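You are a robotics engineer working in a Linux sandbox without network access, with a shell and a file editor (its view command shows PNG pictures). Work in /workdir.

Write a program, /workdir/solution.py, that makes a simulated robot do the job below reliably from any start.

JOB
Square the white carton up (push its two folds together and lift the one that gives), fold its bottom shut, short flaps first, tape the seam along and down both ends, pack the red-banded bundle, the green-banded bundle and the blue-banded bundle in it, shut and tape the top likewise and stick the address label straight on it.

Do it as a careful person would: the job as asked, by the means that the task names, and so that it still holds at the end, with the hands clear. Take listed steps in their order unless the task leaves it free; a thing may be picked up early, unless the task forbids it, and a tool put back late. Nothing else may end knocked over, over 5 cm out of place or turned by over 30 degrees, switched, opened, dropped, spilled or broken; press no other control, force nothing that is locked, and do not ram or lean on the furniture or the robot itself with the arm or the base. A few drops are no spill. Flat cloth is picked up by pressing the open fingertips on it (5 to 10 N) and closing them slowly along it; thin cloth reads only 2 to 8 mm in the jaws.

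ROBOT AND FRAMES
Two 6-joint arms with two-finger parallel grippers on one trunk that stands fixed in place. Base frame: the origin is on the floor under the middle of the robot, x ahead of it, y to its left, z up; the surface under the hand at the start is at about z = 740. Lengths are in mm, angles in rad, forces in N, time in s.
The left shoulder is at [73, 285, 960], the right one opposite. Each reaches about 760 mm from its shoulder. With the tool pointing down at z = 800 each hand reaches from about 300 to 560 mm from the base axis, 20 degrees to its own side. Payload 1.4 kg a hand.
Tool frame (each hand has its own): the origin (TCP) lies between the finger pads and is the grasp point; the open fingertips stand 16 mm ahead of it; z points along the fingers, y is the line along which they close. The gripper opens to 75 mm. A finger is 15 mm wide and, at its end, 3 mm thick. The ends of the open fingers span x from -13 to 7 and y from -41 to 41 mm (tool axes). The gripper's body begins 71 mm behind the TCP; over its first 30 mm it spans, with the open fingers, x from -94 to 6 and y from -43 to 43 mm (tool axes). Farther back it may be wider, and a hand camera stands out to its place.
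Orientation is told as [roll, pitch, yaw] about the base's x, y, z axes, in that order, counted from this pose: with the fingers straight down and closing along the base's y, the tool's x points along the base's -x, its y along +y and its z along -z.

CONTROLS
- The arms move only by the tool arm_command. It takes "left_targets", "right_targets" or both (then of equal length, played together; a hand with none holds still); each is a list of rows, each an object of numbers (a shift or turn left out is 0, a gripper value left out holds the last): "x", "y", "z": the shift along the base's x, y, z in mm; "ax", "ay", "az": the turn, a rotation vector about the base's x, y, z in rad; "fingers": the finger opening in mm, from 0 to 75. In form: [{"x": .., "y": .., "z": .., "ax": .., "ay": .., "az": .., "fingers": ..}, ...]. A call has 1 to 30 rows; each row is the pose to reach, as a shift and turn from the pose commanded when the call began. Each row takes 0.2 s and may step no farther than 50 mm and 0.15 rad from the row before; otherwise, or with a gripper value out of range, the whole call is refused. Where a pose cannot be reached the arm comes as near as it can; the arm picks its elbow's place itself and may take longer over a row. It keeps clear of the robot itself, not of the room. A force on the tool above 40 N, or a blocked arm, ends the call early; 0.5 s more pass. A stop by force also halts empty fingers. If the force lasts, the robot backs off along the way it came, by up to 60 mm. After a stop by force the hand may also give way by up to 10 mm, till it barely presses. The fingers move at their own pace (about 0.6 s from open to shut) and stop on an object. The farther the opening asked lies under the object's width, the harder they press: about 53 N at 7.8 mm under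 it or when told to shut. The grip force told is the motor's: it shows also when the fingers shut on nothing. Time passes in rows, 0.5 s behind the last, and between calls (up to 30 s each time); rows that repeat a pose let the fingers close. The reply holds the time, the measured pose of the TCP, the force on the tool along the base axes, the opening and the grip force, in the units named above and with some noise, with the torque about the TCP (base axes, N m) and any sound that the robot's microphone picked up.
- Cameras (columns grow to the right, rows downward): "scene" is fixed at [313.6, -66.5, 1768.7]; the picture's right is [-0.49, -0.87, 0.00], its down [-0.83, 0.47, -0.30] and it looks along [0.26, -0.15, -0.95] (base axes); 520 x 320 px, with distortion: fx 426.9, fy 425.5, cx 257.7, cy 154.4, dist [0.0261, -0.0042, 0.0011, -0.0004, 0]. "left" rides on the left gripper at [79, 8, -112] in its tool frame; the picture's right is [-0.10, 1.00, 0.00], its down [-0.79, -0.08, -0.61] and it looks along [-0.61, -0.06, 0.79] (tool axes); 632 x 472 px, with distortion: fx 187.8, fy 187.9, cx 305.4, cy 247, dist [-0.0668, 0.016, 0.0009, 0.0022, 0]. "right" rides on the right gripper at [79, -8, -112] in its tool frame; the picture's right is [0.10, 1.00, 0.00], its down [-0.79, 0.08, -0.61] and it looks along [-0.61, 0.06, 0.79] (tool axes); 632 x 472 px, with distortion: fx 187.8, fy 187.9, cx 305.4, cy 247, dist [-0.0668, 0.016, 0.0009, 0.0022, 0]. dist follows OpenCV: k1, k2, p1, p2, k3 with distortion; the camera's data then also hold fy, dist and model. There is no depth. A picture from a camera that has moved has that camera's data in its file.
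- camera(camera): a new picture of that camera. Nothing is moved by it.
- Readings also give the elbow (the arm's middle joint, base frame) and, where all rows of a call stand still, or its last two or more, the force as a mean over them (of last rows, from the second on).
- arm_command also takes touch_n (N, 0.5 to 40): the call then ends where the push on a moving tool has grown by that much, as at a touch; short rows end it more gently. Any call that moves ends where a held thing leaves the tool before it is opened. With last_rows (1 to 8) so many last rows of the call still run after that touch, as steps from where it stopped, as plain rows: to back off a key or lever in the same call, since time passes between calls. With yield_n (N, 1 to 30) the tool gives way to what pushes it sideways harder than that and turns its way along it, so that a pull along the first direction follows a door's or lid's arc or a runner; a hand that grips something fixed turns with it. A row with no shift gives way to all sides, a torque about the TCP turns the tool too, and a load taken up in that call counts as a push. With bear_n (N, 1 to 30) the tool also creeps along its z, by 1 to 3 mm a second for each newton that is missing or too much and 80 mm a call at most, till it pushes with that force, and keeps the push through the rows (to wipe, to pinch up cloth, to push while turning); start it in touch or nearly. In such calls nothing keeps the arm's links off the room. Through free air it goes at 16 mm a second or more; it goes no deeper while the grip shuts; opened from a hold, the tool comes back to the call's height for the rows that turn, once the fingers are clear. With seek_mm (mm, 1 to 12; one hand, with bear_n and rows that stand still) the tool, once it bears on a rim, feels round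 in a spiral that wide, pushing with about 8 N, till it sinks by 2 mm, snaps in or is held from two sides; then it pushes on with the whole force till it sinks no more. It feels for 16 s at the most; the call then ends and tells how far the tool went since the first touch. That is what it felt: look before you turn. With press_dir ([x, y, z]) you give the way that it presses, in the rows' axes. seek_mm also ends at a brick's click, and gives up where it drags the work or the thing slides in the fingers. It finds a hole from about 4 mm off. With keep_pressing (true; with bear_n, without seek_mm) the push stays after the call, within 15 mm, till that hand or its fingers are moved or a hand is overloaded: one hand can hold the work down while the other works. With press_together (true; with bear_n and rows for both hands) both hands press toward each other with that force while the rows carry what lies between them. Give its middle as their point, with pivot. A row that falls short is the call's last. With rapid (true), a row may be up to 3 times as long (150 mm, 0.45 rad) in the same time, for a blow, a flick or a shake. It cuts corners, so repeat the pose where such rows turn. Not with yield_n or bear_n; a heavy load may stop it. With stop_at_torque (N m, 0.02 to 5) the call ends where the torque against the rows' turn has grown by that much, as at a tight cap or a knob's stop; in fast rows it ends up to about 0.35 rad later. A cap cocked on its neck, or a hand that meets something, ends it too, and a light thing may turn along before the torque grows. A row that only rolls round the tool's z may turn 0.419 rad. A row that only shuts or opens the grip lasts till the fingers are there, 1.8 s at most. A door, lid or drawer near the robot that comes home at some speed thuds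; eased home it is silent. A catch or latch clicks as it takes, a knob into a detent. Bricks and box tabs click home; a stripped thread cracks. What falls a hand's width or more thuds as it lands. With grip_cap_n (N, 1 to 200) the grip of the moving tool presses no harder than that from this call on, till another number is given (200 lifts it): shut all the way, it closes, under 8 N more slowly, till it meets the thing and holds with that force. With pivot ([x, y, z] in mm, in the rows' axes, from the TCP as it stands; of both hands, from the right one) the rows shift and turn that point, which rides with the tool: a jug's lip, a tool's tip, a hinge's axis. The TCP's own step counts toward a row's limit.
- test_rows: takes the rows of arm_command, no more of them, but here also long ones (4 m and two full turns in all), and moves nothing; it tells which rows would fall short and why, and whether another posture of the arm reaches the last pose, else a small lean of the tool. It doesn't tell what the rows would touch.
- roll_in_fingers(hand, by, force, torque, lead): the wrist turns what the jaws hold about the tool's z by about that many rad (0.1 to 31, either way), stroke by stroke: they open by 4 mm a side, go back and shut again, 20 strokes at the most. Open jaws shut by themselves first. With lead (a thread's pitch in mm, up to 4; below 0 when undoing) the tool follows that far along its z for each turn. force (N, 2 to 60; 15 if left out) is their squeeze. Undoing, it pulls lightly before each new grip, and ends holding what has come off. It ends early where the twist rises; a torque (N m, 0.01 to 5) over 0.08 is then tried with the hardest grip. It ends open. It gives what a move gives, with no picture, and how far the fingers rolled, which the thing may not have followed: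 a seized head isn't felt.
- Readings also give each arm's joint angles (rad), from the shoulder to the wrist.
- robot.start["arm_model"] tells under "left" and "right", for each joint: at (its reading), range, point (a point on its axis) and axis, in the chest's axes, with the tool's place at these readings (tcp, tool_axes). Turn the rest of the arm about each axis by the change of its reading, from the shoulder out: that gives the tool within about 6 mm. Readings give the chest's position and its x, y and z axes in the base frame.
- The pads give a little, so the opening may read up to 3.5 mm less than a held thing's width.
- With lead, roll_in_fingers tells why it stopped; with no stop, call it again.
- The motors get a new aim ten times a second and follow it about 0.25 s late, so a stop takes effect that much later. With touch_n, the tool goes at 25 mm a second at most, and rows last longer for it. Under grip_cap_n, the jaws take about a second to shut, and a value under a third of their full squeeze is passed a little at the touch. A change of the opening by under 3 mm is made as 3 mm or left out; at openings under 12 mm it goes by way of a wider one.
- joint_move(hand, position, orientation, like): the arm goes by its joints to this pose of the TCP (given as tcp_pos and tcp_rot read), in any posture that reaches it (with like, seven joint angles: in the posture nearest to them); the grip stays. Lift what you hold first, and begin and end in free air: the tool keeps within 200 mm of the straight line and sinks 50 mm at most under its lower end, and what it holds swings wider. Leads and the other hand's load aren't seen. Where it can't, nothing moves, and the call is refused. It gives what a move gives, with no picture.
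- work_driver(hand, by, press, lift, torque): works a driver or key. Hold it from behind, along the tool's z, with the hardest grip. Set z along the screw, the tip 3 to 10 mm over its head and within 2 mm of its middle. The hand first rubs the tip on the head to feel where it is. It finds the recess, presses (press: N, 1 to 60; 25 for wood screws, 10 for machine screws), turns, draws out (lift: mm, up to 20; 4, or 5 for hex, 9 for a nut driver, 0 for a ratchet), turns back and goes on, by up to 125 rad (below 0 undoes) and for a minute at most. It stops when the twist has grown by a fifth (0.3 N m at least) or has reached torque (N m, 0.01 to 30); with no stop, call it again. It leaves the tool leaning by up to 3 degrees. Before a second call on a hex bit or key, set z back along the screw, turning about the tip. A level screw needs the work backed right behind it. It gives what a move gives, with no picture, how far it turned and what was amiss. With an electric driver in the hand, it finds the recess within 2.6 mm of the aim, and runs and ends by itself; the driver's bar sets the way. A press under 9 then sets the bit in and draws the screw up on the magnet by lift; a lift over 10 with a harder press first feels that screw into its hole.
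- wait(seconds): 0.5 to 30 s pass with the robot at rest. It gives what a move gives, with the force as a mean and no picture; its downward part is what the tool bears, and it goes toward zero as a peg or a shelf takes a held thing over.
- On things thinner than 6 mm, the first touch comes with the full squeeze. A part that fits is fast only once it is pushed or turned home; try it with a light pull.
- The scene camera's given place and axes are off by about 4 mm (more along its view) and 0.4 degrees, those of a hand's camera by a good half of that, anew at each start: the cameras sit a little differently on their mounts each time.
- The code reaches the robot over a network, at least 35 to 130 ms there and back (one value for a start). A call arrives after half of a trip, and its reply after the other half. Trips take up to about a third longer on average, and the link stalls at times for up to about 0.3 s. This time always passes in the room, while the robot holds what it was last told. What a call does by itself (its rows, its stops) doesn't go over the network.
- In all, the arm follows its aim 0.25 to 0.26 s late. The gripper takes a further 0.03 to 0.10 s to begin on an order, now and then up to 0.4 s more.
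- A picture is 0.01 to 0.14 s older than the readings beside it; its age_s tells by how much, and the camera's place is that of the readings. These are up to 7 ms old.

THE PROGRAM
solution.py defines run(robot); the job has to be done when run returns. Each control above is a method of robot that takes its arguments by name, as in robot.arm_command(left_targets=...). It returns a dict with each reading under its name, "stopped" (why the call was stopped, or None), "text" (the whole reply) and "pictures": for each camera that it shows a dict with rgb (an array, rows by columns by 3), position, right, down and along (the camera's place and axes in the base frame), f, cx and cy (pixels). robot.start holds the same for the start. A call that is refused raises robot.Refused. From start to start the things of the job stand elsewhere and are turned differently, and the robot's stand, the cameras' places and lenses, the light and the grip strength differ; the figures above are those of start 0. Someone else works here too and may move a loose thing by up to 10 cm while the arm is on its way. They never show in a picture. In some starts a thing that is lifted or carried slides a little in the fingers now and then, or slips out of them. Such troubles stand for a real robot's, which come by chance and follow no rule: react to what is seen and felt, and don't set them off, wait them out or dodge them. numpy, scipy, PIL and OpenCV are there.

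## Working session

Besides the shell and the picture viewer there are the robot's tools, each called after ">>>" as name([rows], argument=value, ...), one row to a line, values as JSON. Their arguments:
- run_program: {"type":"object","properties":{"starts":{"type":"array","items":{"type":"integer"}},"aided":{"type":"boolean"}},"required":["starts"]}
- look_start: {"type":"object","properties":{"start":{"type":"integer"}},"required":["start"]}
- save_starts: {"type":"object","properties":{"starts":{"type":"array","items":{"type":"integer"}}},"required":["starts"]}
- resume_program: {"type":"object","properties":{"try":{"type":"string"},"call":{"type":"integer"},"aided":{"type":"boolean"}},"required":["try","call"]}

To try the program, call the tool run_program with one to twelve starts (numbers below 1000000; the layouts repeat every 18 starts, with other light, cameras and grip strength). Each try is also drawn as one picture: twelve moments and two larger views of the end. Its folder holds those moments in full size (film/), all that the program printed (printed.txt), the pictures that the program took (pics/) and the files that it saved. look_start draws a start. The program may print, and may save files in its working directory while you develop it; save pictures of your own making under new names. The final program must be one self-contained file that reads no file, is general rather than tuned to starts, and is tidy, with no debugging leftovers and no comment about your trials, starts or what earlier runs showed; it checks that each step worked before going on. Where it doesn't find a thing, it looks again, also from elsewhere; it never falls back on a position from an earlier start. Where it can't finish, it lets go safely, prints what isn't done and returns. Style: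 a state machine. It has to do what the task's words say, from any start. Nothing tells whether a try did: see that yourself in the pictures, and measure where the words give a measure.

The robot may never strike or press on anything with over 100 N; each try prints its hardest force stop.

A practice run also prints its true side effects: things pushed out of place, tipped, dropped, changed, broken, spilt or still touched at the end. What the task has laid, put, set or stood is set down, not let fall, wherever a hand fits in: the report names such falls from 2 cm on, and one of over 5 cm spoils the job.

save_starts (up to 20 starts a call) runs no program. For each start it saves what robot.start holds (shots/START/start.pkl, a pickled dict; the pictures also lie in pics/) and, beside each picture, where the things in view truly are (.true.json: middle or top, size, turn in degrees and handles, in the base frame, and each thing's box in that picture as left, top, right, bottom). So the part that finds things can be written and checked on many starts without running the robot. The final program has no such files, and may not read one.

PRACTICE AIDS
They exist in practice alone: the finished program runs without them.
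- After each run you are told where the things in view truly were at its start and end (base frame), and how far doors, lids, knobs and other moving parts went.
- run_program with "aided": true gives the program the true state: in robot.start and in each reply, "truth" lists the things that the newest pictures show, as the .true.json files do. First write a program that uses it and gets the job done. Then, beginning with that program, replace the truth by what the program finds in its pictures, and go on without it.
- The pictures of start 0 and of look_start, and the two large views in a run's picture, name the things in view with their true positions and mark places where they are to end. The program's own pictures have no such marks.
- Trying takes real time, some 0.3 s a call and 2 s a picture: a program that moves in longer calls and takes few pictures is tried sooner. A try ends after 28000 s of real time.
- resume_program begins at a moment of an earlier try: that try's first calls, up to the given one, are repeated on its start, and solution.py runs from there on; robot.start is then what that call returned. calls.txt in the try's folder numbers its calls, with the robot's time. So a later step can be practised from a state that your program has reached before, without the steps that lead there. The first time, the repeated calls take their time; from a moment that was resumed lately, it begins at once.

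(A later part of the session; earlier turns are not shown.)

```bash
cd /workdir; cat src/d_carton.py src/f_job.py src/j_stand.py
```

```text
# ---------------------------------------------------------------- the carton

HALF = np.array([110.0, 75.0, 50.5])    # inner half sizes; x along the seam, z toward the top flaps
BOARD, FLAP = 3.0, 77.0
SIDES = {'left': -X, 'right': X, 'front': -Y, 'back': Y}
SHORT, LONG = ('left', 'right'), ('front', 'back')
TOP, BOTTOM = 1, -1
ON_FLAPS, ON_BOTTOM = TABLE + HALF[2] + FLAP, TABLE + HALF[2] + BOARD    # the height of its middle as it stands


def half_width(side):
    return HALF[1] if side in SHORT else HALF[0]


def cut_edges(width):
    """The three cut edges of both faces of a flap."""
    rows = []
    for z, face in ((BOARD, Z), (0, -Z)):
        rows += edge((-width, FLAP, z), (width, FLAP, z), Y, face, spacing=7)
        for s in (1, -1):
            rows += edge((s * width, 0, z), (s * width, FLAP, z), s * X, face, spacing=7)
    return Outline(whiteness, rows)


CUT_EDGES = {side: cut_edges(half_width(side) - 2.4) for side in SIDES}
CREASES = {(side, s): Outline(whiteness, edge((-half_width(side), s, BOARD), (half_width(side), s, BOARD), s * Y,
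                                              spacing=7)) for side in SIDES for s in (1, -1)}
CORNERS = {(side, s): Outline(whiteness, edge((s * (half_width(side) + 1), -48, BOARD),
                                              (s * (half_width(side) + 1), 48, BOARD), s * X, spacing=7))
           for side in SIDES for s in (1, -1)}


class Carton:
    """The opened carton: its pose, how far it is out of square, and how far each flap is folded in."""

    def __init__(self, pose, skew=0.0, angles=None):
        self.pose, self.skew = pose, skew
        self.angles = {(side, end): 0.0 for side in SIDES for end in (TOP, BOTTOM)} | (angles or {})

    @property
    def taped(self):
        return self.angles['front', BOTTOM] > 1

    @property
    def lid(self):
        """The frame in the middle of the opening at its top, under the long flaps when they are shut."""
        return self.pose @ Pose(HALF[2] * Z)

    def at(self, pose):
        return Carton(pose, self.skew, self.angles)

    def folded(self, angles):
        return Carton(self.pose, self.skew, self.angles | angles)

    def turned_over(self):
        """The same carton with the names of its ends, and of its front and back, exchanged."""
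        across = {'front': 'back', 'back': 'front'}
        angles = {(across.get(side, side), -end): angle for (side, end), angle in self.angles.items()}
        return Carton(self.pose @ Pose(R=about(X, math.pi)), -self.skew, angles)

    def wall(self, side, end=TOP):
        """The frame in the middle of a wall's inner face: y toward one end, z outward."""
        n, leaning = SIDES[side], about(Z, self.skew) @ SIDES[side]
        middle, out = (n * HALF[0], leaning) if side in SHORT else (leaning * HALF[1], n)
        return self.pose @ Pose(middle, axes(out, y=end * Z))

    def flap(self, side, end, angle=None):
        """The frame in the middle of a flap's crease: y toward its free edge, z out of its outer face."""
        angle = self.angles[side, end] if angle is None else angle
        return self.wall(side, end) @ Pose([0, 46.5 if side in SHORT else 50.5, 0], about(X, -angle))

    def blocks(self):
        parts = {}
        for side in SIDES:
            width = half_width(side)
            parts[f'carton {side} wall'] = block(self.wall(side), (-width, -50.5, 0), (width, 50.5, BOARD))
            for end in (TOP, BOTTOM):
                parts[f'carton {side} flap {end}'] = block(self.flap(side, end), (3 - width, 0, 0),
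                                                           (width - 3, FLAP, BOARD))
        return parts

    def balls(self):
        spots = [part.pose.at(grid(span(part.half[0] - 4, 40), span(part.half[1] - 4, 40), [0]))
                 for part in self.blocks().values()]
        return np.insert(np.vstack(spots), 3, 5, 1)

    def outline(self, without=()):
        """The edges at which the white board may stand out from what lies behind it."""
        walls, parts = {side: self.wall(side) for side in SIDES}, []
        for side, wall in walls.items():
            for s in (1, -1):
                neighbour = max(walls.values(), key=lambda other: s * other.R[:, 2] @ wall.R[:, 0])
                parts.append(CORNERS[side, s].at(wall).beside(neighbour.R[:, 2]))
            for end in (end for end in (TOP, BOTTOM) if (side, end) not in without):
                flap = self.flap(side, end)
                parts += [CUT_EDGES[side].at(flap), CREASES[side, -1].at(flap).beside(wall.R[:, 2]),
                          CREASES[side, 1].at(self.flap(side, end, 0)).beside(flap.R[:, 2])]
        return Outline(whiteness, np.vstack([part.rows for part in parts]))


def locate_carton(shots, carton, reach, loose=None, rise=0.01, blocks=()):
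    """Seeks the carton near where it was; loose gives the range of angles of those top flaps that have moved.

    Gives the carton and how much of it was found, 0 if too little.
    """
    loose = {(side, TOP): ends for side, ends in (loose or {}).items()}
    firm, eye = carton.at(Pose()).outline(loose), shots[0].camera().p
    hidden = np.any([part.hides(eye, carton.pose.at(firm.points)) for part in (*carton.blocks().values(), *blocks)], 0)
    carton = carton.at(search(shots, firm[~hidden], carton.pose, reach, min(reach / 2, 45), min(reach / 3, 10)))
    for (side, end), ends in loose.items():
        angles = np.arange(*ends, 1.5) * DEG
        poses = carton.flap(side, end, angles)
        carton = carton.folded({(side, end): angles[support(shots, CUT_EDGES[side], poses, 2.5).argmax()]})
    flaps = [(side, TOP) for side in SIDES]

    def model(x):
        angles = {flap: carton.angles[flap] + change * DEG for flap, change in zip(flaps, x[5:])}
        return Carton(slid(carton.pose, x[:3]) + x[3] * Z, carton.skew + x[4] * DEG, carton.angles | angles)

    spread = [8, 8, 6, rise, 0.01 if carton.taped else 3] + [4 if flap in loose else 0.7 for flap in flaps]
    x, doubt, part = fit(shots, lambda x: model(x).outline(), spread, (*carton.blocks().values(), *blocks), (5, 3, 2, 2))
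    return model(x), part * (doubt[:3].max() < 1.5 + rise / 3)


# ---------------------------------------------------------------- the robot at its job

class Job(Body):
    """The robot, with what it knows of the things of its job."""

    def __init__(self, robot):
        super().__init__(robot)
        self.table = self.flat = self.carton = self.gun = self.label = None
        self.bundles = {}

    def note_bundle(self, colour, pose):
        self.bundles[colour], self.things['bundle ' + colour] = pose, bundle_block(pose)

    def note_gun(self, pose):
        self.gun = pose
        self.things |= gun_blocks(pose)

    def note_label(self, pose):
        self.label, self.things['label feeder'] = pose, block(pose, (-60, -33, -75), (60, 85, 3))

    def note_flat(self, pose):
        self.flat, self.things['carton'] = pose, block(pose, (-185, -127, 0), (185, 127, 12))

    def note_carton(self, carton):
        self.carton = carton
        self.things |= carton.blocks()

    def forget(self, name):
        self.things = {other: thing for other, thing in self.things.items() if not other.startswith(name)}

    def table_room(self, points, ignore, overhang=10):
        """How far sets of points keep from the things on the table and, less strictly, from its edges."""
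        least = (self.table.local(points)[..., :2] + [0, overhang]).min(-1)
        for name, thing in self.things.items():
            if not name.startswith(ignore):
                least = np.minimum(least, thing.distance(points))
        return least.min(-1)

    def rest(self, arm):
        """Draws an arm back over its own base."""
        pose = arm.tool([0.25 if arm is self.left else -0.55, -0.25, 1.45, 1.35, math.pi / 2, 0])
        if max(np.multiply(arm.aim.pose.gap(pose), (1, 100))) > 25:
            self.travel(arm, pose)

    def shot(self, arm):
        picture = self.note(self.robot.camera(camera=arm.name))['pictures'][arm.name]
        arm.mount = mount_of(arm, picture)
        return Shot(self, arm, picture)

    def in_view(self, arm, poses, points):
        """The part of some points that a hand's camera would see, for an array of tool poses."""
        cameras = poses @ arm.mount
        eyes = cameras.p[:, None]
        rays, length = unit(points - eyes), norm(points - eyes)
        local = rays @ cameras.R
        seen = (np.abs(local[..., :2]) < [1.45, 1.15] * local[..., 2:]).all(-1)
        for one in self.arms:
            centres, radii = one.balls(one.reach(poses)[0] if one is arm else one.q)
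            apart = norm(centres - eyes)[:, None]
            behind = rays @ np.swapaxes(centres - eyes, -1, -2) > np.sqrt(np.abs(apart ** 2 - (radii + 6) ** 2))
            seen &= ~(behind & (apart > radii + 26) & (apart < length[..., None] + radii)).any(-1)
        for thing in (SHELF, *self.things.values()):
            seen &= ~thing.hides(eyes, points)
        return seen.mean(-1)

    def viewpoints(self, arm, points, distances, heights=(0.55, 1.0), count=6000):
        """Free tool poses that look at some points from a range of distances and of heights (sines).

        Gives them with their fitness and the part of the points in view.
        """
        turns = Rotation.from_quat(self.random.normal(size=(count, 4))).as_matrix()
        sights = (turns @ unit([-0.15, 0, 1] + self.random.normal(0, (0.1, 0.25, 0), (count, 3)))[..., None])[..., 0]
        eyes = points.mean(0) - self.random.uniform(*distances, (count, 1)) * sights
        poses = Pose(eyes - turns @ arm.mount.p, turns)
        poses = poses[(heights[0] < -sights[:, 2]) & (-sights[:, 2] < heights[1]) & (arm.reach(poses)[1] > 0.1)]
        fitness = self.rate(arm, poses)
        if not (fitness > 0.6).any():
            raise Failed(f'the {arm.name} arm finds no place to look from')
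        return poses[fitness > 0.6], fitness[fitness > 0.6], self.in_view(arm, poses[fitness > 0.6], points)

    def look_from(self, arm, points, distances=(200, 330), heights=(0.6, 1.0), afresh=False):
        """Takes a picture of some points from a good place, near to where the arm is or (afresh) unlike it."""
        poses, fitness, part = self.viewpoints(arm, points, distances, heights)
        effort = np.abs(arm.reach(poses)[0] - arm.q).max(-1)
        self.travel(arm, poses[(part + 0.3 * fitness - (-0.1 if afresh else 0.12) * effort).argmax()])
        return self.shot(arm)

    def nearer_arm(self, point):
        return self.left if point[1] > 0 else self.right


# ---------------------------------------------------------------- standing the carton up

def carton_corners(carton):
    return np.vstack([carton.flap(side, end).at(grid((-half_width(side), half_width(side)), (0, FLAP), [0]))
                      for side, end in carton.angles])


def sight_carton(job, shots, reach, loose=None, rise=0.01):
    """The carton as it shows in pictures, or None. What is noted of it keeps its height."""
    others = [thing for name, thing in job.things.items() if not name.startswith(('carton', 'wall'))]
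    found, part = locate_carton(shots, job.carton, reach, loose, rise, others)
    if part < 0.45:
        return None
    job.note_carton(found.at(found.pose + (job.carton.pose.p - found.pose.p) * Z))
    return found


def find_carton(job, arm, loose=None):
    """Looks for the carton from above, and then from elsewhere and farther around."""
    shots = []
    for reach in (45, 130, 130):
        shots.append(job.look_from(arm, carton_corners(job.carton), (270, 400), (0.55, 1), afresh=bool(shots)))
        if sight_carton(job, shots[::-1], reach, loose):
            return job.carton
    raise Failed('the carton is not to be seen')


def glance(job, arm, loose=None):
    """The carton as an arm sees it from where it stands, so that the arm's errors there drop out."""
    before = job.carton
    found = sight_carton(job, [job.shot(arm)], 24, loose, 4) or before
    if np.max(np.divide(before.pose.gap(found.pose), (28, 0.2))) > 1:
        raise Failed('the carton is not where it was')
    return found


def pinches(carton, flaps):
    """Tool poses, in the carton's frame, that take one of these flaps by an edge."""
    poses = []
    for side, end in flaps:
        width, flap = half_width(side) - 3, carton.at(Pose()).flap(side, end)
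        spots = [(s * (width - 18), FLAP - 10, -Y) for s in span(1, 1 / 3)]
        spots += [(s * (width - 10), r, -s * X) for s in (1, -1) for r in (45, 60)]
        poses += [flap @ placed([x, y, BOARD / 2], about(Z, span(72, 8) * DEG) @ axes(inward, y=s * Z), [-3, 0, 4])
                  for x, y, inward in spots for s in (1, -1)]
    return join(*poses)


def hand_room(carton, poses, opening, ignore=()):
    """How far the hand keeps from the carton at each of the tool poses."""
    balls = hand_balls(opening)
    centres = poses.at(balls[:, :3])
    return np.min([(part.distance(centres) - balls[:, 3]).min(-1) for name, part in carton.blocks().items()
                   if not name.startswith(ignore)], 0)


def plan_carry(job, flaps, goals, worth):
    """The arm, the pinch and the goal that serve best to carry the carton, and their score."""
    carton, options = job.carton, []
    grips = pinches(carton, flaps)
    room = hand_room(carton.at(Pose()), grips, 24) / 8
    for arm in job.arms:
        ease = dict(opening=24, touching=True, ignore=('arm', 'carton'))
        first = np.minimum(job.rate(arm, carton.pose @ grips, **ease), room)
        first = np.minimum(first, arm.reach(carton.pose @ grips @ Pose(-40 * Z))[1] / 0.1)
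        among = np.argsort(-first)[:80]
        ends = goals[:, None] @ grips[among]
        last = np.minimum(np.minimum(arm.reach(ends)[1], arm.reach(ends + 40 * Z)[1]) / 0.25, 1)
        score = np.minimum(last, first[among])
        score = np.where(score > 0.25, score + 0.2 * (last + first[among]) + worth[:, None], -9)
        i, j = np.unravel_index(np.argsort(-score, axis=None)[:80], score.shape)
        score = np.where(job.rate(arm, ends[i, j], **ease) > 0.4, score[i, j], -9)
        options.append((score.max(), arm, grips[among[j[score.argmax()]]], goals[i[score.argmax()]]))
    return max(options, key=lambda option: option[0])


def carry_carton(job, arm, grip, goal):
    """Takes the carton by a flap and sets it down at a goal."""
    back = Pose(-40 * Z)
    job.rest(job.other(arm))
    job.travel(arm, job.carton.pose @ grip @ back, 30)
    pose = glance(job, arm).pose @ grip
    job.move(arm, pose @ back)
    job.settle(arm, 1.5)
    job.move(arm, pose, speed=50)
    if not 1 < job.grip(arm, 0) < 5:
        job.move(arm, pose @ back, 30)
        raise Failed("the carton's flap was not gripped")
    carton = job.carton
    job.forget('carton')
    arm.hold(grip, carton.at(Pose()).balls(), 0.9)
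    job.shift(arm, 30 * Z, speed=60)
    job.travel(arm, goal @ grip + 30 * Z, pace=0.7)
    job.move(arm, goal @ grip, speed=40)
    job.grip(arm, 30)
    carton = carton.at(goal)
    job.note_carton(carton.turned_over() if goal.R[2, 2] < 0 else carton)
    job.move(arm, goal @ grip @ back, speed=60)


def stand_up(job):
    """Stands the carton on its top flaps, so that its bottom is up."""
    job.rest(job.left)
    if abs(find_carton(job, job.right).skew) > 25 * DEG:
        raise Failed('the carton has not stayed open')
    work = work_place(job, ON_FLAPS)
    changes = grid(span(60, 30), span(60, 30), np.arange(0, 100, 8))
    goals = slid(work, changes)
    room = job.table_room(goals.at(grid((-113, 0, 113), (-78, 0, 78), [-120])), ('carton',), 35)
    score, arm, grip, goal = plan_carry(job, [(side, BOTTOM) for side in SIDES], goals @ Pose(R=about(X, math.pi)),
                                        np.minimum(room / 15, 1) - np.abs(changes) @ [0.002, 0.002, 0.004] - 1)
    if score < -2:
        raise Failed('the carton cannot be stood up')
    carry_carton(job, arm, grip, goal)
    return line_up


def line_up(job):
    """Sets the standing carton where both hands can work at its top."""
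    carton = find_carton(job, job.right)
    work = work_place(job, carton.pose.p[2])
    if work_scores(job, stack([carton.pose]))[0] > min(0.5, 0.7 * work_scores(job, stack([work]))[0]):
        return fold_short
    score, arm, grip, goal = plan_carry(job, [(side, TOP) for side in SIDES], stack([work]), np.zeros(1))
    if score < -2:
        raise Failed('the carton cannot be set in place')
    carry_carton(job, arm, grip, goal)
    return line_up
```

```bash
cd /workdir; cat src/k_shut.py src/l_tape.py src/n_pack.py src/w_run.py src/i_open.py src/e2.py
```

```text
# ---------------------------------------------------------------- folding the flaps shut

HEEL_TIP, HEEL_WAY = np.array([-12.0, 0, 15]), unit([81.0, 0, 80])      # the ridge behind the shut fingers
PADDLE = np.array([-40, 65.0, -58])                                     # on the broad back of an open finger
SHORT_STROKE = [(0, 18, 3), (0, 18, 6.5), (12, 17, 7.5), (25, 15, 8), (40, 12, 7.5), (55, 8, 7), (70, 3, 6.5),
                (85, -4, 6.5), (96, -8, 6.5)]                           # flap's angle, heel's slope, force
LONG_STROKE = [(0, 12, 3), (0, 12, 7), (12, 12, 9), (25, 10, 9.5), (40, 8, 9), (55, 5, 8), (70, 2, 7.5),
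               (82, 0, 8), (90, 0, 9)]                                  # flap's angle, paddle's roll, force


def heel_step(spot, way, slope, back, push, yaw=0, roll=0):
    """The heel on a spot, some way back from the fingertips, which point along a way and rise by a slope."""
    ahead = about(Z, yaw * DEG) @ way * math.cos(slope * DEG) + Z * math.sin(slope * DEG)
    R = axes(ahead, x=Z) @ about(Z, roll * DEG) @ axes(HEEL_WAY, x=X).T
    point = HEEL_TIP - back * HEEL_WAY - Y * np.sign(R[2, 1]) * (3 + 0.22 * back) * min(1, abs(roll) / 15)
    return Step(placed(spot, R, point), push, 0, point)


def short_stroke(carton, side, yaw=0, roll=0, shift=0):
    """The heel bears on the free edge of a short flap, and slides it in and down."""
    way = -carton.wall(side).R[:, 2]
    return [heel_step(carton.flap(side, TOP, angle * DEG).at([shift, FLAP, BOARD]) - 8 * Z, way, slope, 35,
                      force * (0.15 * way - Z), yaw, roll) for angle, slope, force in SHORT_STROKE]


def long_step(carton, side, angle, roll, force):
    """The left paddle bears on the left end of a long flap's free edge."""
    along, inward = carton.pose.R[:, 0], -carton.wall(side).R[:, 2]
    R = axes(along - 0.14 * Z, y=-Z) @ about(Z, -SIDES[side][1] * roll * DEG)
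    spot = carton.flap(side, TOP, angle * DEG).at([0, FLAP, BOARD]) - 90 * along
    return Step(placed(spot, R, PADDLE), force * (0.12 * inward - Z), 75, PADDLE)


def bridge_step(carton, height, force, back=0):
    """The right heel across the free edges of both short flaps."""
    return heel_step(carton.lid.at([back - 5, 26, height]), -carton.pose.R[:, 0], 0, 59, -force * Z, 0, -8)


def latch_step(carton, height, force):
    """The right fingertips on the folded front flap."""
    return heel_step(carton.lid.at([65, -32, height]), -carton.pose.R[:, 0], -14, 0, -force * Z, 0, -8)


def bear(job, arm, steps, extra=0.0):
    """Goes through steps that press down, harder where the tool lags behind and less hard where it runs ahead."""
    for k, step in enumerate(steps):
        job.follow({arm: [Step(step.pose, step.push - extra * Z, step.fingers, step.point)]}, 60)
        job.trace(k, round(extra, 1))
        if k > 2:
            extra = np.clip(extra + 0.1 * lag(arm)[2], -3, 3)
    return extra


def lag(arm):
    return arm.true_pose().at(arm.aim.point) - arm.aim.pose.at(arm.aim.point)


def hover(job, arm, pose, fingers, loose=None):
    """Brings a hand to a pose that is given by a function of the carton, and gives the carton as seen from there."""
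    job.travel(arm, pose(job.carton), fingers)
    carton = glance(job, arm, loose)
    job.move(arm, pose(carton))
    job.settle(arm, 1.5)
    return carton


def fold_short(job):
    """Breaks the creases of the short flaps, so that they stay half folded."""
    carton = find_carton(job, job.right, {side: (-20, 80) for side in SHORT}) if job.carton.angles['left', TOP] > 0.3 else job.carton
    side = next((side for side in SHORT if carton.angles[side, TOP] < 36 * DEG), None)
    if not side:
        return fold_long
    arm, options = job.left if side == 'left' else job.right, grid(span(30, 10), span(45, 15), span(25, 25))
    poses = stack([stack([step.pose for step in short_stroke(carton, side, *one)[1::2]]) for one in options])
    score = np.minimum(job.rate(arm, poses, opening=0, ignore=('arm', 'carton')),
                       hand_room(carton, poses, 0, ('carton ' + side,)) / 15).min(1)
    chosen = options[(score - np.abs(options) @ [1 / 200, 1 / 300, 1 / 300]).argmax()]
    job.rest(job.other(arm))
    carton = hover(job, arm, lambda seen: short_stroke(seen, side, *chosen)[0].pose + 28 * Z, 0)
    steps = short_stroke(carton, side, *chosen)
    bear(job, arm, steps)
    job.follow({arm: [Step(steps[-2].pose), Step(steps[4].pose + 25 * Z)]}, 80)
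    job.note_carton(job.carton.folded({(side, TOP): 50 * DEG}))
    job.rest(job.left)
    return fold_short


def fold_long(job):
    """Holds the short flaps down and folds the long ones over them; the left hand stays to keep all shut."""
    left, right = job.arms
    carton = hover(job, right, lambda seen: bridge_step(seen, 85, 0).pose, 0)
    bear(job, right, [bridge_step(carton, height, force) for height, force in ((45, 1), (30, 5), (15, 8), (0, 12))])
    if lag(right)[2] > 10:
        raise Failed('the short flaps do not go down')
    job.note_carton(job.carton.folded({(side, TOP): math.pi / 2 for side in SHORT}))
    seen = hover(job, left, lambda seen: long_step(seen, 'front', *LONG_STROKE[0]).pose + 25 * Z, 75)
    steps = [long_step(seen, 'front', *stage) for stage in LONG_STROKE]
    extra = bear(job, left, steps[:4] + [long_step(seen, 'front', 32, 9, 9.3)])
    job.follow({right: [bridge_step(carton, 8, 0), Step(bridge_step(carton, 45, 0, 25).pose),
                        Step(bridge_step(carton, 110, 0, 90).pose)]}, 80)
    job.trace('off')
    bear(job, left, steps[4:], extra)
    job.note_carton(job.carton.folded({('front', TOP): math.pi / 2}))
    carton = hover(job, right, lambda seen: latch_step(seen, 30, 0).pose, 0)
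    bear(job, right, [latch_step(carton, 4, force) for force in (3, 11)])
    steps = [long_step(seen, 'back', *stage) for stage in LONG_STROKE + [(90, 0, 12)]]
    job.follow({left: [Step(left.true_pose()), Step(left.true_pose() + 100 * Z), Step(steps[0].pose + 25 * Z)]}, 100)
    seen = glance(job, left)
    steps = [long_step(seen, 'back', *stage) for stage in LONG_STROKE + [(90, 0, 12)]]
    job.move(left, steps[0].pose + 25 * Z)
    job.settle(left, 1.5)
    bear(job, left, steps)
    job.follow({right: [latch_step(carton, height, 0) for height in (4, 50)]}, 80)
    job.note_carton(job.carton.folded({('back', TOP): math.pi / 2}))
    job.trace('shut')
    return take_gun


# ---------------------------------------------------------------- taping

ROLLER = np.array([108.0, -59, 0])
GUN_BALLS = np.array([(*about(Z, k * 60 * DEG) @ (26 * X), 30) for k in range(6)]
                     + [(110, -62, z, 13) for z in (-16, 0, 16)] + [(70, -35, z, 18) for z in (-12, 12)]
                     + [(x, -24, 0, 16) for x in range(-70, -181, -22)])
TAPE_TRACK = [(140, -45, 85), (131, 22, 85), (25, 15, 82), (-104, 15, 18), (-133, 20, 10), (-126, -63, 0),
              (-126, -63, 45), (-160, -63, 40)]     # the roller's x and z in the lid's frame, the handle's rise


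def gun_grip(x=-86, tilt=0, roll=0):
    """A grip of the gun's handle from its upper side, with the camera toward the hub."""
    return Pose([x, -24, 0], about(X, roll * DEG) @ about(Y, -tilt * DEG) @ axes(-Z, x=X)) @ Pose(4 * Z)


def gun_pose(x, z, rise):
    """The gun in the lid's frame, its handle leading to the left."""
    return placed([x, 0, z], about(Y, rise * DEG) @ about(X, math.pi / 2), ROLLER)


def held_balls(grip, balls):
    return np.column_stack([grip.local(balls[:, :3]), balls[:, 3]])


def work_scores(job, poses):
    """Scores an array of poses of the standing carton for having its top shut and taped there."""
    carton, grip, ignore = Carton(Pose()), gun_grip(tilt=-3), ('arm', 'carton')
    jobs = [(job.right, [carton.lid @ gun_pose(*mark) @ grip for mark in TAPE_TRACK], 22, held_balls(grip, GUN_BALLS)),
            (job.left, [long_step(carton, side, angle, roll, 0).pose + 20 * Z * (angle == 0)
                        for side in LONG for angle, roll in ((0, 12), (90, 0))], 75, np.zeros((0, 4))),
            (job.right, [bridge_step(carton, 85, 0).pose, bridge_step(carton, 0, 0).pose,
                         latch_step(carton, 4, 0).pose], 0, np.zeros((0, 4)))]
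    if poses.p[0, 2] < ON_FLAPS - 30:
        jobs.append((job.right, [packing_path(place)[k] @ packing_grip(place) for place in range(3) for k in (0, -1)],
                     60, np.zeros((0, 4))))
    scores = [job.rate(arm, poses[:, None] @ stack(keys), opening=opening, load=load, ignore=ignore).min(1)
              for arm, keys, opening, load in jobs]
    foot = poses.at(grid((-113, 0, 113), (-78, 0, 78), [0])) * [1, 1, 0] + (TABLE + 30) * Z
    return np.min(scores + [job.table_room(foot, ('carton',), 45) / 25], 0)


def work_place(job, height):
    """The best pose for the standing carton, with room for its being set down a little off."""
    xs, ys, yaws = range(380, 521, 14), range(-230, -49, 15), range(-104, -71, 4)
    poses = slid(Pose(height * Z), grid(xs, ys, yaws))
    score = np.clip(work_scores(job, poses), -0.5, 1).reshape(len(xs), len(ys), -1)
    return poses[(uniform_filter(score, 3, mode='constant') + 0.3 * score).argmax()]


def take_gun(job):
    return None


# ---------------------------------------------------------------- packing

FLOOR = Pose((2 * BOARD - HALF[2]) * Z, about(Z, math.pi))      # in the carton's frame, x to its left


def packing_path(place):
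    """A bundle's poses on its way into the carton: to the left end, to the right end, or on top of those two."""
    stages = [(30, 186, 16), (32, 150, 11), (40, 100, 7)]
    stages += [[(50, 45, 6), (54, 3, 6)], [(50, 50, 6), (50, 3, 6)], [(34, 65, 6), (30, 37, 6)]][place]
    return stack([FLOOR @ Pose([(1, -1, 1)[place] * x, -10, z], about(X, -roll * DEG)) for x, z, roll in stages])


def packing_grip(place):
    return PACK_GRIPS[int(place != 1)]


# ---------------------------------------------------------------- the state machine

PATIENCE = 3


def run(robot):
    work(Job(robot), survey)


def work(job, state):
    failures, visits = Counter(), Counter()
    while state:
        visits[state] += 1
        try:
            if visits[state] > 14:
                raise Failed('it does not get on')
            state = enter(job, state)
        except (Failed, job.robot.Refused) as reason:
            failures[state] += 1
            print(f'{state.__name__}: {reason}')
            if failures[state] > PATIENCE:
                return


def enter(job, state):
    return state(job)


# ---------------------------------------------------------------- squaring the carton up

FINGER_EDGE = np.array([7.0, 0, 16])
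FLAT_RIM = np.vstack([grid(span(185, 37), (-127, 127), [6]), grid((-185, 185), span(127, 42), [6])])
FLAT_GRIPS = stack([placed(spot, about(Z, roll * DEG) @ R, TIP) for spot in grid((0, -50, 50), (0, -50, 50), [11])
                    for roll in (0, 90, 180, 270) for R in pitched([0, -20, 20])])
STOP_LEANS = (0, 0.1, 0.2, 0.3)


def fold_stop(lean, opened=0):
    """The shut left fingers against the left fold, in the flat carton's frame, with the walls opened by degrees."""
    return placed([-187.6, 0, 1.3 + 7 * lean], about(Y, -0.2 * opened * DEG) @ axes([0.466, lean, -1], y=-X), TIP)


def fold_lifter(opened=2):
    """The open right fingers under the right fold, which swings up on an arc."""
    spot = [35.1 + 150 * math.cos(opened * DEG), 0, 3.2 + 150 * math.sin(opened * DEG)]
    return placed(spot, axes([-0.675, 0, -1], x=-X), FINGER_EDGE)


def squeeze_scores(job, flats):
    """Scores an array of poses of the flat carton for being squared up there, for each lean of the left hand."""
    options = dict(touching=True, ignore=('arm', 'carton'))
    right = np.min([job.rate(job.right, flats @ fold_lifter(angle) + 12 * Z, -force * flats.R[:, :, 0], opening=64,
                             **options) for angle, force in ((2, 18), (50, 4), (95, 0), (143, 0))], 0)
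    left = [np.min([job.rate(job.left, flats @ fold_stop(lean, angle) + 12 * Z, opening=0, **options)
                    for angle in (0, 95)], 0) - lean for lean in STOP_LEANS]
    lying = job.table_room(flats.at(grid((-185, -75, 35), (-150, 150), [60])), ('carton', 'wall'), overhang=130)
    return np.minimum(left, np.minimum(right, lying / 20))


def find_flat_again(job, arm=None, reach=130):
    """Looks for the flat carton, from where a hand stands or else from above."""
    shot = job.shot(arm) if arm else job.look_from(job.right, job.flat.at(FLAT_RIM), (260, 400), (0.75, 1))
    pose, part = locate([shot], FLAT, job.flat, reach, reach / 3, 10 if reach > 50 else 4)
    if part < 0.5 and not arm:
        pose, part = locate(overview(job), FLAT, job.flat, 200, 60, 14)
    if part < 0.4:
        raise Failed('the flat carton is not to be seen')
    job.note_flat(pose)
    return pose


def drag(job, arm, start, end, force):
    """Presses the fingertips on something that lies on the table, and draws it along."""
    job.move(arm, start, push=-3 * Z, speed=40)
    pull = 0.3 * force * unit(end.p - start.p + 1e-6)
    steps = [Step(start.toward(end, part), -force * Z + pull * (part > 0)) for part in np.linspace(0, 1, 5)]
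    job.follow({arm: steps}, 60)
    job.follow({arm: [Step(arm.true_pose()), Step(arm.true_pose() + 45 * Z)]}, 80)


def place_flat(job):
    """Draws the flat carton to where both hands can get at its folds."""
    arm = job.right
    job.rest(job.left)
    flat = find_flat_again(job)
    xs, ys, yaws = range(290, 501, 15), range(-380, -139, 15), range(-120, -74, 5)
    goals = slid(Pose(TABLE * Z), grid(xs, ys, yaws))
    score = np.minimum(squeeze_scores(job, goals).max(0), job.table_room(goals.at(FLAT_RIM), ('carton',), 110) / 25)
    score = uniform_filter(np.clip(score, -0.3, 1).reshape(len(xs), len(ys), -1), 3, mode='constant').ravel()
    if squeeze_scores(job, stack([flat])).max() > min(0.45, 0.7 * score.max()):
        return square_up
    for number in np.argsort(norm(goals.p - flat.p) / 1000 - score)[:60]:
        swing = wrap(yaw_of(goals[number]) - yaw_of(flat)) / DEG
        goal = slid(goals[number], (0, 0, 0.15 * swing + np.clip(swing, -3, 3)))
        swept = stack([flat.toward(goal, part) for part in np.linspace(0, 1, 7)])
        grips = job.rate(arm, swept[:, None] @ FLAT_GRIPS + 12 * Z, touching=True, ignore=('carton',)).min(0)
        if grips.max() > 0.2 and job.table_room(swept[1:].at(FLAT_RIM), ('carton',), 150).min() > -5:
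            grip = FLAT_GRIPS[(grips - norm(FLAT_GRIPS.p[:, :2]) / 150 + FLAT_GRIPS.R[:, 2, 2] * -2).argmax()]
            job.travel(arm, flat @ grip + 30 * Z, 75)
            drag(job, arm, flat @ grip, goal @ grip, 8)
            job.note_flat(goals[number])
            return place_flat
    raise Failed('there is no room to square the carton up')


def square_up(job):
    """Pushes the folds together, lifts the right one, and bends the walls on past square so that they stay."""
    left, right, flat = job.left, job.right, job.flat
    lean = STOP_LEANS[squeeze_scores(job, stack([flat])).argmax()]
    job.travel(right, flat @ (fold_lifter() + (12, 0, 25)), 64)
    job.travel(left, flat @ (fold_stop(lean) + (-8, 0, 20)), 0)
    for arm in job.arms:
        job.settle(arm, 2)
    frames = {arm: find_flat_again(job, arm, 20) for arm in job.arms}
    along = flat.R[:, 0]
    stop, lifter = frames[left] @ fold_stop(lean), frames[right] @ fold_lifter()
    job.follow({left: [Step(stop + (-4 * along - 3 * Z))], right: [Step(lifter + (4 * along - 3 * Z))]}, 40)
    for force, down, up in ((0, 3, 0), (3, 3, 0), (6, 3, 0), (12, 3, 0), (18, 3, 0), (18, 0, 4), (18, 0, 12), (18, 0, 24)):
        job.follow({left: [Step(stop, force * along - 3 * Z)],
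                    right: [Step(lifter + up * Z, -force * along - down * Z, point=FINGER_EDGE)]}, 30)
        job.trace(force, up)
        if abs(norm(left.true_pose().p - right.true_pose().p) - norm(stop.p - lifter.p)) > 20:
            raise Failed('a hand has slipped off its fold')
        if 0 < force < 18:
            stop, lifter = Pose(left.true_pose().p, stop.R), Pose(right.true_pose().p, lifter.R)
    frames = {left: stop @ fold_stop(lean).inverse(), right: lifter @ fold_lifter().inverse()}

    def lifting(angle, force, down):
        way = flat.R @ unit([220 + 150 * math.cos(angle * DEG), 0, 150 * math.sin(angle * DEG)])
        return {left: [Step(frames[left] @ fold_stop(lean, angle), force * way * [1, 1, 0] - 3 * Z)],
                right: [Step(frames[right] @ fold_lifter(angle), -force * way - down * Z, point=FINGER_EDGE)]}

    for stage in ((25, 10, 0), (35, 6, 0), (50, 4, 0), (70, 4, 0), (90, 3, 2), (95, 1, 5)):
        job.follow(lifting(*stage), 40)
        job.trace(*stage)
    job.move(left, left.true_pose() + -35 * along + 25 * Z)
    job.shift(left, -70 * along + 60 * Z)
    for angle, down in ((110, 3), (125, 2), (143, 2), (143, 2), (125, 1), (108, 1), (97, 0)):
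        job.follow({right: lifting(angle, 0, down)[right]}, 50)
        job.trace(angle, down)
    job.shift(right, 35 * Z + 20 * along, speed=50)
    del job.things['carton']
    job.note_carton(Carton(flat @ Pose([-66, 0, 77], about(X, -math.pi / 2)), 5 * DEG))
    return stand_up
PATIENCE = 1
traced('carry_bundle', lambda r, job, arm, c, g, h, goal: (arm.name, c, round(norm(turn_of(g.R @ h.R.T)) / DEG), goal.p, TRUTH[c + '-banded bundle']['centre']))
traced('find_flat_again', lambda r, job, *a: (r.p, round(yaw_of(r) / DEG), off(r, true_flat())))
traced('locate_carton', lambda r, shots, *a: (shots[0].call, shots[0].arm.name[0], kdiff(r[0], true_box(shots[0].truth)), round(float(r[1]), 2), box_text(true_box(shots[0].truth))))
traced('plan_carry', lambda r, *a: (round(float(r[0]), 2), r[1].name, r[2].p.round(), r[3].p.round(), round(yaw_of(r[3]) / DEG)))
def main(job):
    work(job, globals()[FIRST] if STATE else survey)
```

```bash
cd /workdir; cat src/dbg.py mk.sh go.sh p.sh an/lib.py an/c4.py an/c9.py an/ed.py
```

```text
import pickle, time, os, base64, zlib
np.set_printoptions(precision=2, suppress=True, linewidth=200)
TRUTH, BASE, STATE, DRY = {}, 0, None, 'DRY' in os.environ
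def keep(name, what):
    with open(name, 'ab') as f: pickle.dump(what, f)
_note = Body.note
def note(self, reply):
    self.reply = reply; self.calls = getattr(self, 'calls', BASE - 1) + 1
    keep('log.pkl', {k: v for k, v in reply.items() if k not in ('pictures', 'arm_model')})
    for t in reply.get('truth') or []: TRUTH[t['name']] = t
    if reply.get('stopped'): print("STOP", self.calls, reply['stopped'][:150])
    for k in reply:
        if 'out of reach' in k: print("SHORT", self.calls, k[:5], reply[k])
    if reply.get('sound') or 'sound' in reply.get('text', ''): print("SOUND", self.calls, [l for l in reply['text'].split('\n') if 'sound' in l])
    return _note(self, reply)
Body.note = note
def plain(o, top=False):
    if isinstance(o, Arm) and not top: return ('@arm', o.name)
    if isinstance(o, (Body, np.random.Generator, Shot)) and not top: return ('@body',)
    if callable(o): return ('@f', o.__name__)
    if type(o).__name__ in globals() and hasattr(o, '__dict__') and isinstance(globals()[type(o).__name__], type):
        return ('@', type(o).__name__, {k: plain(v) for k, v in o.__dict__.items() if k not in ('robot', 'reply', 'random', 'calls')})
    if isinstance(o, dict): return ('@d', [(plain(k), plain(v)) for k, v in o.items()])
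    if isinstance(o, list): return [plain(v) for v in o]
    if isinstance(o, tuple): return ('@t', [plain(v) for v in o])
    return o
def unplain(o, b):
    if isinstance(o, list): return [unplain(v, b) for v in o]
    if not isinstance(o, tuple): return o
    if o[0] == '@arm': return getattr(b, o[1])
    if o[0] == '@body': return None
    if o[0] == '@f': return globals()[o[1]]
    if o[0] == '@t': return tuple(unplain(v, b) for v in o[1])
    if o[0] == '@d': return {unplain(k, b): unplain(v, b) for k, v in o[1]}
    c = globals()[o[1]]; x = c.__new__(c); x.__dict__.update({k: unplain(v, b) for k, v in o[2].items()}); return x
def frozen(b): return dict(arms=[plain(a, True) for a in b.arms], job=plain(b, True), truth=dict(TRUTH))
def thaw(b, s):
    for a, d in zip(b.arms, s['arms']): a.__dict__.update(unplain(d, b).__dict__)
    b.__dict__.update(unplain(s['job'], b).__dict__); TRUTH.update({**s['truth'], **TRUTH})
def dump(b, tag=None): keep('state.pkl', (b.calls, tag, pickle.dumps(frozen(b))))
def restore(b):
    thaw(b, pickle.loads(zlib.decompress(base64.b64decode(STATE))))
    if DRY: b.robot.P = {a.name: (a.sent.p, a.sent.R) for a in b.arms}
_shot = Job.shot
def shot_(self, arm):
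    s = _shot(self, arm); s.call = self.calls; s.truth = {t['name']: t for t in self.reply.get('truth') or []}
    pic = {k: v for k, v in self.reply['pictures'][arm.name].items() if k != 'rgb'}
    keep('shots.pkl', (self.calls, arm.name, pic, frozen(self), s.truth)); return s
Job.shot = shot_
def true_flat(T=None):
    T = T or TRUTH; lw, bw = T['white carton left wall'], T['white carton back wall']
    x = unit((np.array(bw['pivot']) - lw['pivot']) * [1, 1, 0]); c = np.array(bw['pivot']) - 185.3 * x
    return flat_pose(c[0], c[1], math.atan2(x[1], x[0]))
def true_pose_of(name, T=None):
    t = (T or TRUTH)[name]; return flat_pose(*t['centre'][:2], t['yaw'] * DEG)
def off(A, B, turn_=360):
    return '(%.0f %.0f %.1f)' % (*(A.p - B.p)[:2], ((yaw_of(A) - yaw_of(B)) / DEG + turn_ / 2) % turn_ - turn_ / 2)
def why(b, arm, pose, **kw):
    q, room = arm.reach(pose); out = {'room': round(float(room), 2)}
    names = list(b.things) + ['arm']
    for n in names:
        c = float(b.clearance(arm, q, ignore=tuple(m for m in names if m != n), touching=True, **kw))
        base = float(b.clearance(arm, q, ignore=tuple(names), touching=True, **kw))
        if c < base - 1e-6 and c < 20: out[n] = round(c)
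    out['base'] = round(base); print('why', arm.name, out, np.round(q, 2))
def true_box(T):
    """The carton as the truth has it, upright, or None"""
    K = Carton(Pose()); A, B = [], []
    th = [t['now'] if 'back' not in n else 180 - t['now'] for U in (T, TRUTH) for n, t in U.items() if 'wall' in n and 'now' in t]
    if not th: return None
    K.skew = (90 - th[0]) * DEG
    for side in SIDES:
        ts = {'front': 'back', 'back': 'front'}.get(side, side); t = T.get(f'white carton {ts} wall')
        if t: A.append(K.wall(side).at([0, 0, 1.5])); B.append(t['centre'])
        for end, e in ((1, 'top'), (-1, 'bottom')):
            n = f'white carton {ts} {e} flap'; t = T.get(n) or TRUTH.get(n)
            if t: K.angles[side, end] = t['now'] * DEG
            if n in T: A.append(K.flap(side, end).at([0, 38.5, 1.5])); B.append(t['centre'])
    if len(A) < 3: return None
    A, B = np.array(A), np.array(B); R = Rotation.align_vectors(B - B.mean(0), A - A.mean(0))[0].as_matrix()
    K.pose = Pose(B.mean(0) - R @ A.mean(0), R); fit_ = np.abs(K.pose.at(A) - B).max()
    if R[2, 2] < -0.7: K = K.turned_over()
    K.fit = fit_; K.n = len(A); return K
def box_text(K):
    if K is None: return 'no box'
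    P = K.pose; fl = ' '.join(f"{s[0].upper()}{a / DEG:.0f}" for (s, e), a in K.angles.items() if e > 0) + ''.join(f" {s[0]}{a / DEG:.0f}" for (s, e), a in K.angles.items() if e < 0 and 3 < abs(a / DEG) < 86)
    return f"{np.round(P.p)} yaw {yaw_of(P) / DEG:.0f} {'' if P.R[2, 2] > 0.9995 else np.round(P.R[2], 2)} th {90 - K.skew / DEG:.0f} {fl}" + (f" fit {K.fit:.0f}" if getattr(K, 'fit', 0) > 4 else '')
def kdiff(K, T):
    if T is None: return '?'
    d = K.pose.p - T.pose.p
    return f"({d[0]:.0f} {d[1]:.0f} {d[2]:.0f} y{wrap(yaw_of(K.pose) - yaw_of(T.pose)) / DEG:.1f} s{(K.skew - T.skew) / DEG:.0f} " + ' '.join(f'{(K.angles[s, 1] - T.angles[s, 1]) / DEG:.0f}' for s in SIDES) + ')'
def now(b): return {t['name']: t for t in b.reply.get('truth') or []}
def show_box(b, tag=''): print(f"[{b.calls}] {tag} {box_text(true_box(now(b)))}")
def brief(b, arm, F=None, point=TIP):
    F = F or Pose(); p = arm.true_pose()
    print(f"   {arm.name[0]} {np.round(F.local(p.at(point)))} off{np.round((p.at(point) - arm.aim.pose.at(point)) @ F.R)} F{np.round(-arm.force @ F.R)}")
UNTIL = ()
def enter(job, state):
    dump(job, state.__name__); print(f'[{job.calls}] ->', state.__name__, f"t={job.reply.get('t', 0):.0f} real={time.time() - T0:.0f}")
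    return None if state.__name__ in UNTIL else state(job)
T0 = time.time()
def resumed(robot):
    job = Job(robot)
    if STATE: restore(job)
    for a in job.arms: a.__dict__.setdefault('held', 0.0)
    return job
def traced(name, text):
    f = globals()[name]
    def g(*a, **k):
        r = f(*a, **k); print('  ', name, text(r, *a, **k)); return r
    g.__name__ = name; globals()[name] = g
def bundle_off(c, P): return 'None' if not P else off(P, true_pose_of(c + '-banded bundle'), 180) if c + '-banded bundle' in TRUTH else '?'
if DRY:
    def locate_bundle(shots, colour, pose, reach, **k): return pose
    def locate(shots, outline, pose, *a, **k): return pose, 1.0
    def locate_carton(shots, carton, *a, **k): return carton, 1.0
def trace(self, *tag):
    K = true_box(now(self)); R = (K or Carton(Pose())).pose.R
    print(f"   [{self.calls}]", *tag, '|', box_text(K), '|', *[a.name[0] + ','.join(f'{v:.0f}' for v in lag(a) @ R) for a in self.arms])
Job.trace = trace
def run(robot):
    job = resumed(robot)
    try: main(job)
    finally: dump(job, 'end'); print('end', job.calls); print(' ' * 2500)
if DRY:
    _tp = Arm.true_pose
    Arm.true_pose = lambda self, bent=None, errors=None: self.aim.pose if bent is None and self.aim else _tp(self, bent, errors)
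PATIENCE = 1
#!/bin/bash
python3 /workdir/mk.py "$@"
#!/bin/bash
# go.sh eN.py RUN CALL : build and dry-run
cd /workdir; ./mk.sh $1 $2 $3 && timeout 550 python3 dry.py $2 $3 2>&1 | cut -c1-180 | grep -v '^ *$' | tail -${4:-12}
#!/bin/bash
# p.sh RUN [lines] [width]: the tails of what the tries of a run printed
for d in $(ls -d /workdir/runs/$1* | sort -V); do echo "== $(basename $d)"; grep -v '^ *$' $d/printed.txt | cut -c1-${3:-230} | tail -${2:-6}; done
import glob,pickle,json,os,sys
os.environ['DRY']='1'
def load():
    return ''.join(open(f).read() for f in sorted(glob.glob('/workdir/src/[a-w]_*.py'))+['/workdir/src/dbg.py'])
def truth(n):
    return {t['name']:t for f in glob.glob(f'/workdir/shots/{n}/pics/*.true.json') for t in json.load(open(f))['things']}
class Rb:
    def __init__(s,n=1): s.start=pickle.load(open(f'/workdir/shots/{n}/start.pkl','rb'))
def records(f):
    out=[]; f=open(f,'rb')
    while True:
        try: out.append(pickle.load(f))
        except EOFError: return out
def rundir(r): return sorted(glob.glob(f'/workdir/runs/{r}'+('' if '_' in r else '*')))[-1]
def stored(r, calls=None, last=True):
    """the job (as at the last picture loaded) and the shots of a run"""
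    d=rundir(r); job=Job(Rb(1)); shots=[]
    recs=records(d+'/shots.pkl'); files=sorted((f for f in glob.glob(d+'/pics/*.png') if 'scene' not in f), key=lambda f:int(os.path.basename(f).split('_')[0]))[-len(recs):]
    for (call,name,pic,fz,T),f in zip(recs,files):
        if calls is not None and call not in calls: continue
        TRUTH.clear(); thaw(job,fz); pic['rgb']=cv2.imread(f)[...,::-1].copy()
        s=Shot(job,getattr(job,name),pic); s.call=call; s.truth=T; shots.append(s)
    return job,shots
def draw(s, *outlines, gamma=0.8, blocks=()):
    im=(255*(s.rgb/255.)**gamma).astype(np.uint8)[...,::-1].copy(); im[s.blank]=im[s.blank]*0.6+(40,0,40); c=s.camera()
    for o,col in zip(outlines,((0,255,0),(0,0,255),(255,0,0),(0,255,255),(255,0,255),(255,255,0))*3):
        ok=o.faces(c.p)
        for t in blocks: ok&=~t.hides(c.p,o.points)
        for p in s.pixels(c.local(o.points[ok])):
            if np.abs(p).max()<2000: im[min(max(int(p[1]+.5),0),im.shape[0]-1),min(max(int(p[0]+.5),0),im.shape[1]-1)]=col; cv2.circle(im,(int(p[0]+.5),int(p[1]+.5)),1,col,-1)
    im=im[::-1,::-1].copy(); cv2.putText(im,str(getattr(s,'call',''))+s.arm.name[0],(30,40),0,0.7,(0,255,255),2); return im
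def sheet(ims,n=3,scale=0.75,name='a'):
    ims=[cv2.resize(i,None,fx=scale,fy=scale,interpolation=cv2.INTER_AREA if scale<1 else cv2.INTER_CUBIC) for i in ims]
    while len(ims)%n: ims.append(ims[0]*0)
    cv2.imwrite(f'/workdir/v/{name}.png',np.vstack([np.hstack(ims[i:i+n]) for i in range(0,len(ims),n)]))
os.makedirs('/tmp/dry',exist_ok=True); os.chdir('/tmp/dry')
def real(): return load().replace("if DRY:\n    def locate_bundle","if 0:\n    def locate_bundle")
def kdiff(K,T):
    d=K.pose.p-T.pose.p; return f"({d[0]:.0f} {d[1]:.0f} {d[2]:.0f} y{wrap(yaw_of(K.pose)-yaw_of(T.pose))/DEG:.1f} s{(K.skew-T.skew)/DEG:.1f} "+' '.join(f'{(K.angles[s,1]-T.angles[s,1])/DEG:.0f}' for s in SIDES)+')'
exec(open('/workdir/an/lib.py').read()); exec(load())
import time
def setup(n):
    T=truth(n); TRUTH.clear(); TRUTH.update(T); job=Job(Rb(n))
    for a in job.arms:
        a.q=np.array([0.25 if a is job.left else -0.55, -0.25, 1.45, 1.35, math.pi / 2, 0]); a.sent=a.read=a.tool(a.q); a.aim=Step(a.sent)
    for c in BANDS: job.note_bundle(c,true_pose_of(c+'-banded bundle'))
    job.note_flat(true_flat()); L=true_pose_of('address label') if 'address label' in T else flat_pose(760,-80,-150*DEG); L.p[2]=LABEL_HEIGHT; job.note_label(L)
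    G=(true_pose_of('red tape gun') if 'red tape gun' in T else flat_pose(120,-620,-40*DEG))@Pose([31.4,6.2,29]); job.note_gun(G)
    return job
def tables():
    if os.path.exists('/workdir/an/tables.pkl'): return pickle.load(open('/workdir/an/tables.pkl','rb'))
    out={}
    for d in sorted(glob.glob('/workdir/runs/07[89]*')+glob.glob('/workdir/runs/08[01]*')):
        n=int(d.split('start')[1])
        try:
            job=Job(Rb(1)); TRUTH.clear(); thaw(job,pickle.loads(records(d+'/state.pkl')[-1][2])); T=job.table
            if T is None and n not in out:
                job,S=stored(os.path.basename(d)); T=None
            if T: out[n]=(T.p,T.R)
        except Exception as e: print(d,e)
    pickle.dump(out,open('/workdir/an/tables.pkl','wb')); return out
def setup2(n):
    job=setup(n); t=tables().get(n)
    job.table=Pose(*t) if t else flat_pose(560,170,-136*DEG)
    if not t:
        loc=job.table.local(np.array([p.p for p in job.bundles.values()]+[job.flat.p])); job.table=job.table@Pose([min(0,loc[:,0].min()-65),min(0,loc[:,1].min()-70),0])
    L=true_pose_of('carton leaflet') if 'carton leaflet' in TRUTH else flat_pose(640,-480,-130*DEG); L=L@Pose([0,-80,0]); job.things['leaflet']=block(L@LEAN,(-215,0,-30),(215,312,4))
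    job.things['wall']=block(job.table,(-200,-2000,-800),(0,2000,2000)); return job
exec(open('/workdir/an/c4.py').read())
job=setup2(int(sys.argv[1])); job.forget('bundle'); job.forget('carton')
work=work_place(job,ON_FLAPS); changes=grid(span(60,60),span(60,60),np.arange(0,100,12)); goals=slid(work,changes)
room=job.table_room(goals.at(grid((-113,0,113),(-78,0,78),[-120])),('carton',),35); worth=np.minimum(room/15,1)-np.abs(changes)@[0.002,0.002,0.004]-1
for yaw in (-125,-110,-95,-80):
    print('yaw',yaw)
    for x in (320,350,380,410,440):
        out=''
        for y in (-220,-180,-140,-100):
            job.forget('carton'); job.note_carton(Carton(flat_pose(x,y,yaw*DEG,817)@Pose(R=about(X,-math.pi/2)),5*DEG))
            s,a,g,G=plan_carry(job,[(side,BOTTOM) for side in SIDES],goals@Pose(R=about(X,math.pi)),worth)
            out+=f' | {s:4.1f} {a.name[0]} {g.p[0]:4.0f} {g.p[1]:3.0f} {yaw_of(G)/DEG:3.0f}' if s>-2 else ' | '+' '*19
        print(x,out)
def sub(f,a,b):
    f='/workdir/src/'+f; s=open(f).read(); assert s.count(a)==1,(f,a,s.count(a)); open(f,'w').write(s.replace(a,b))
def between(f,a,b,new):
    f='/workdir/src/'+f; s=open(f).read(); i=s.index(a); j=s.index(b,i) if b else len(s); open(f,'w').write(s[:i]+new+s[j:])
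```

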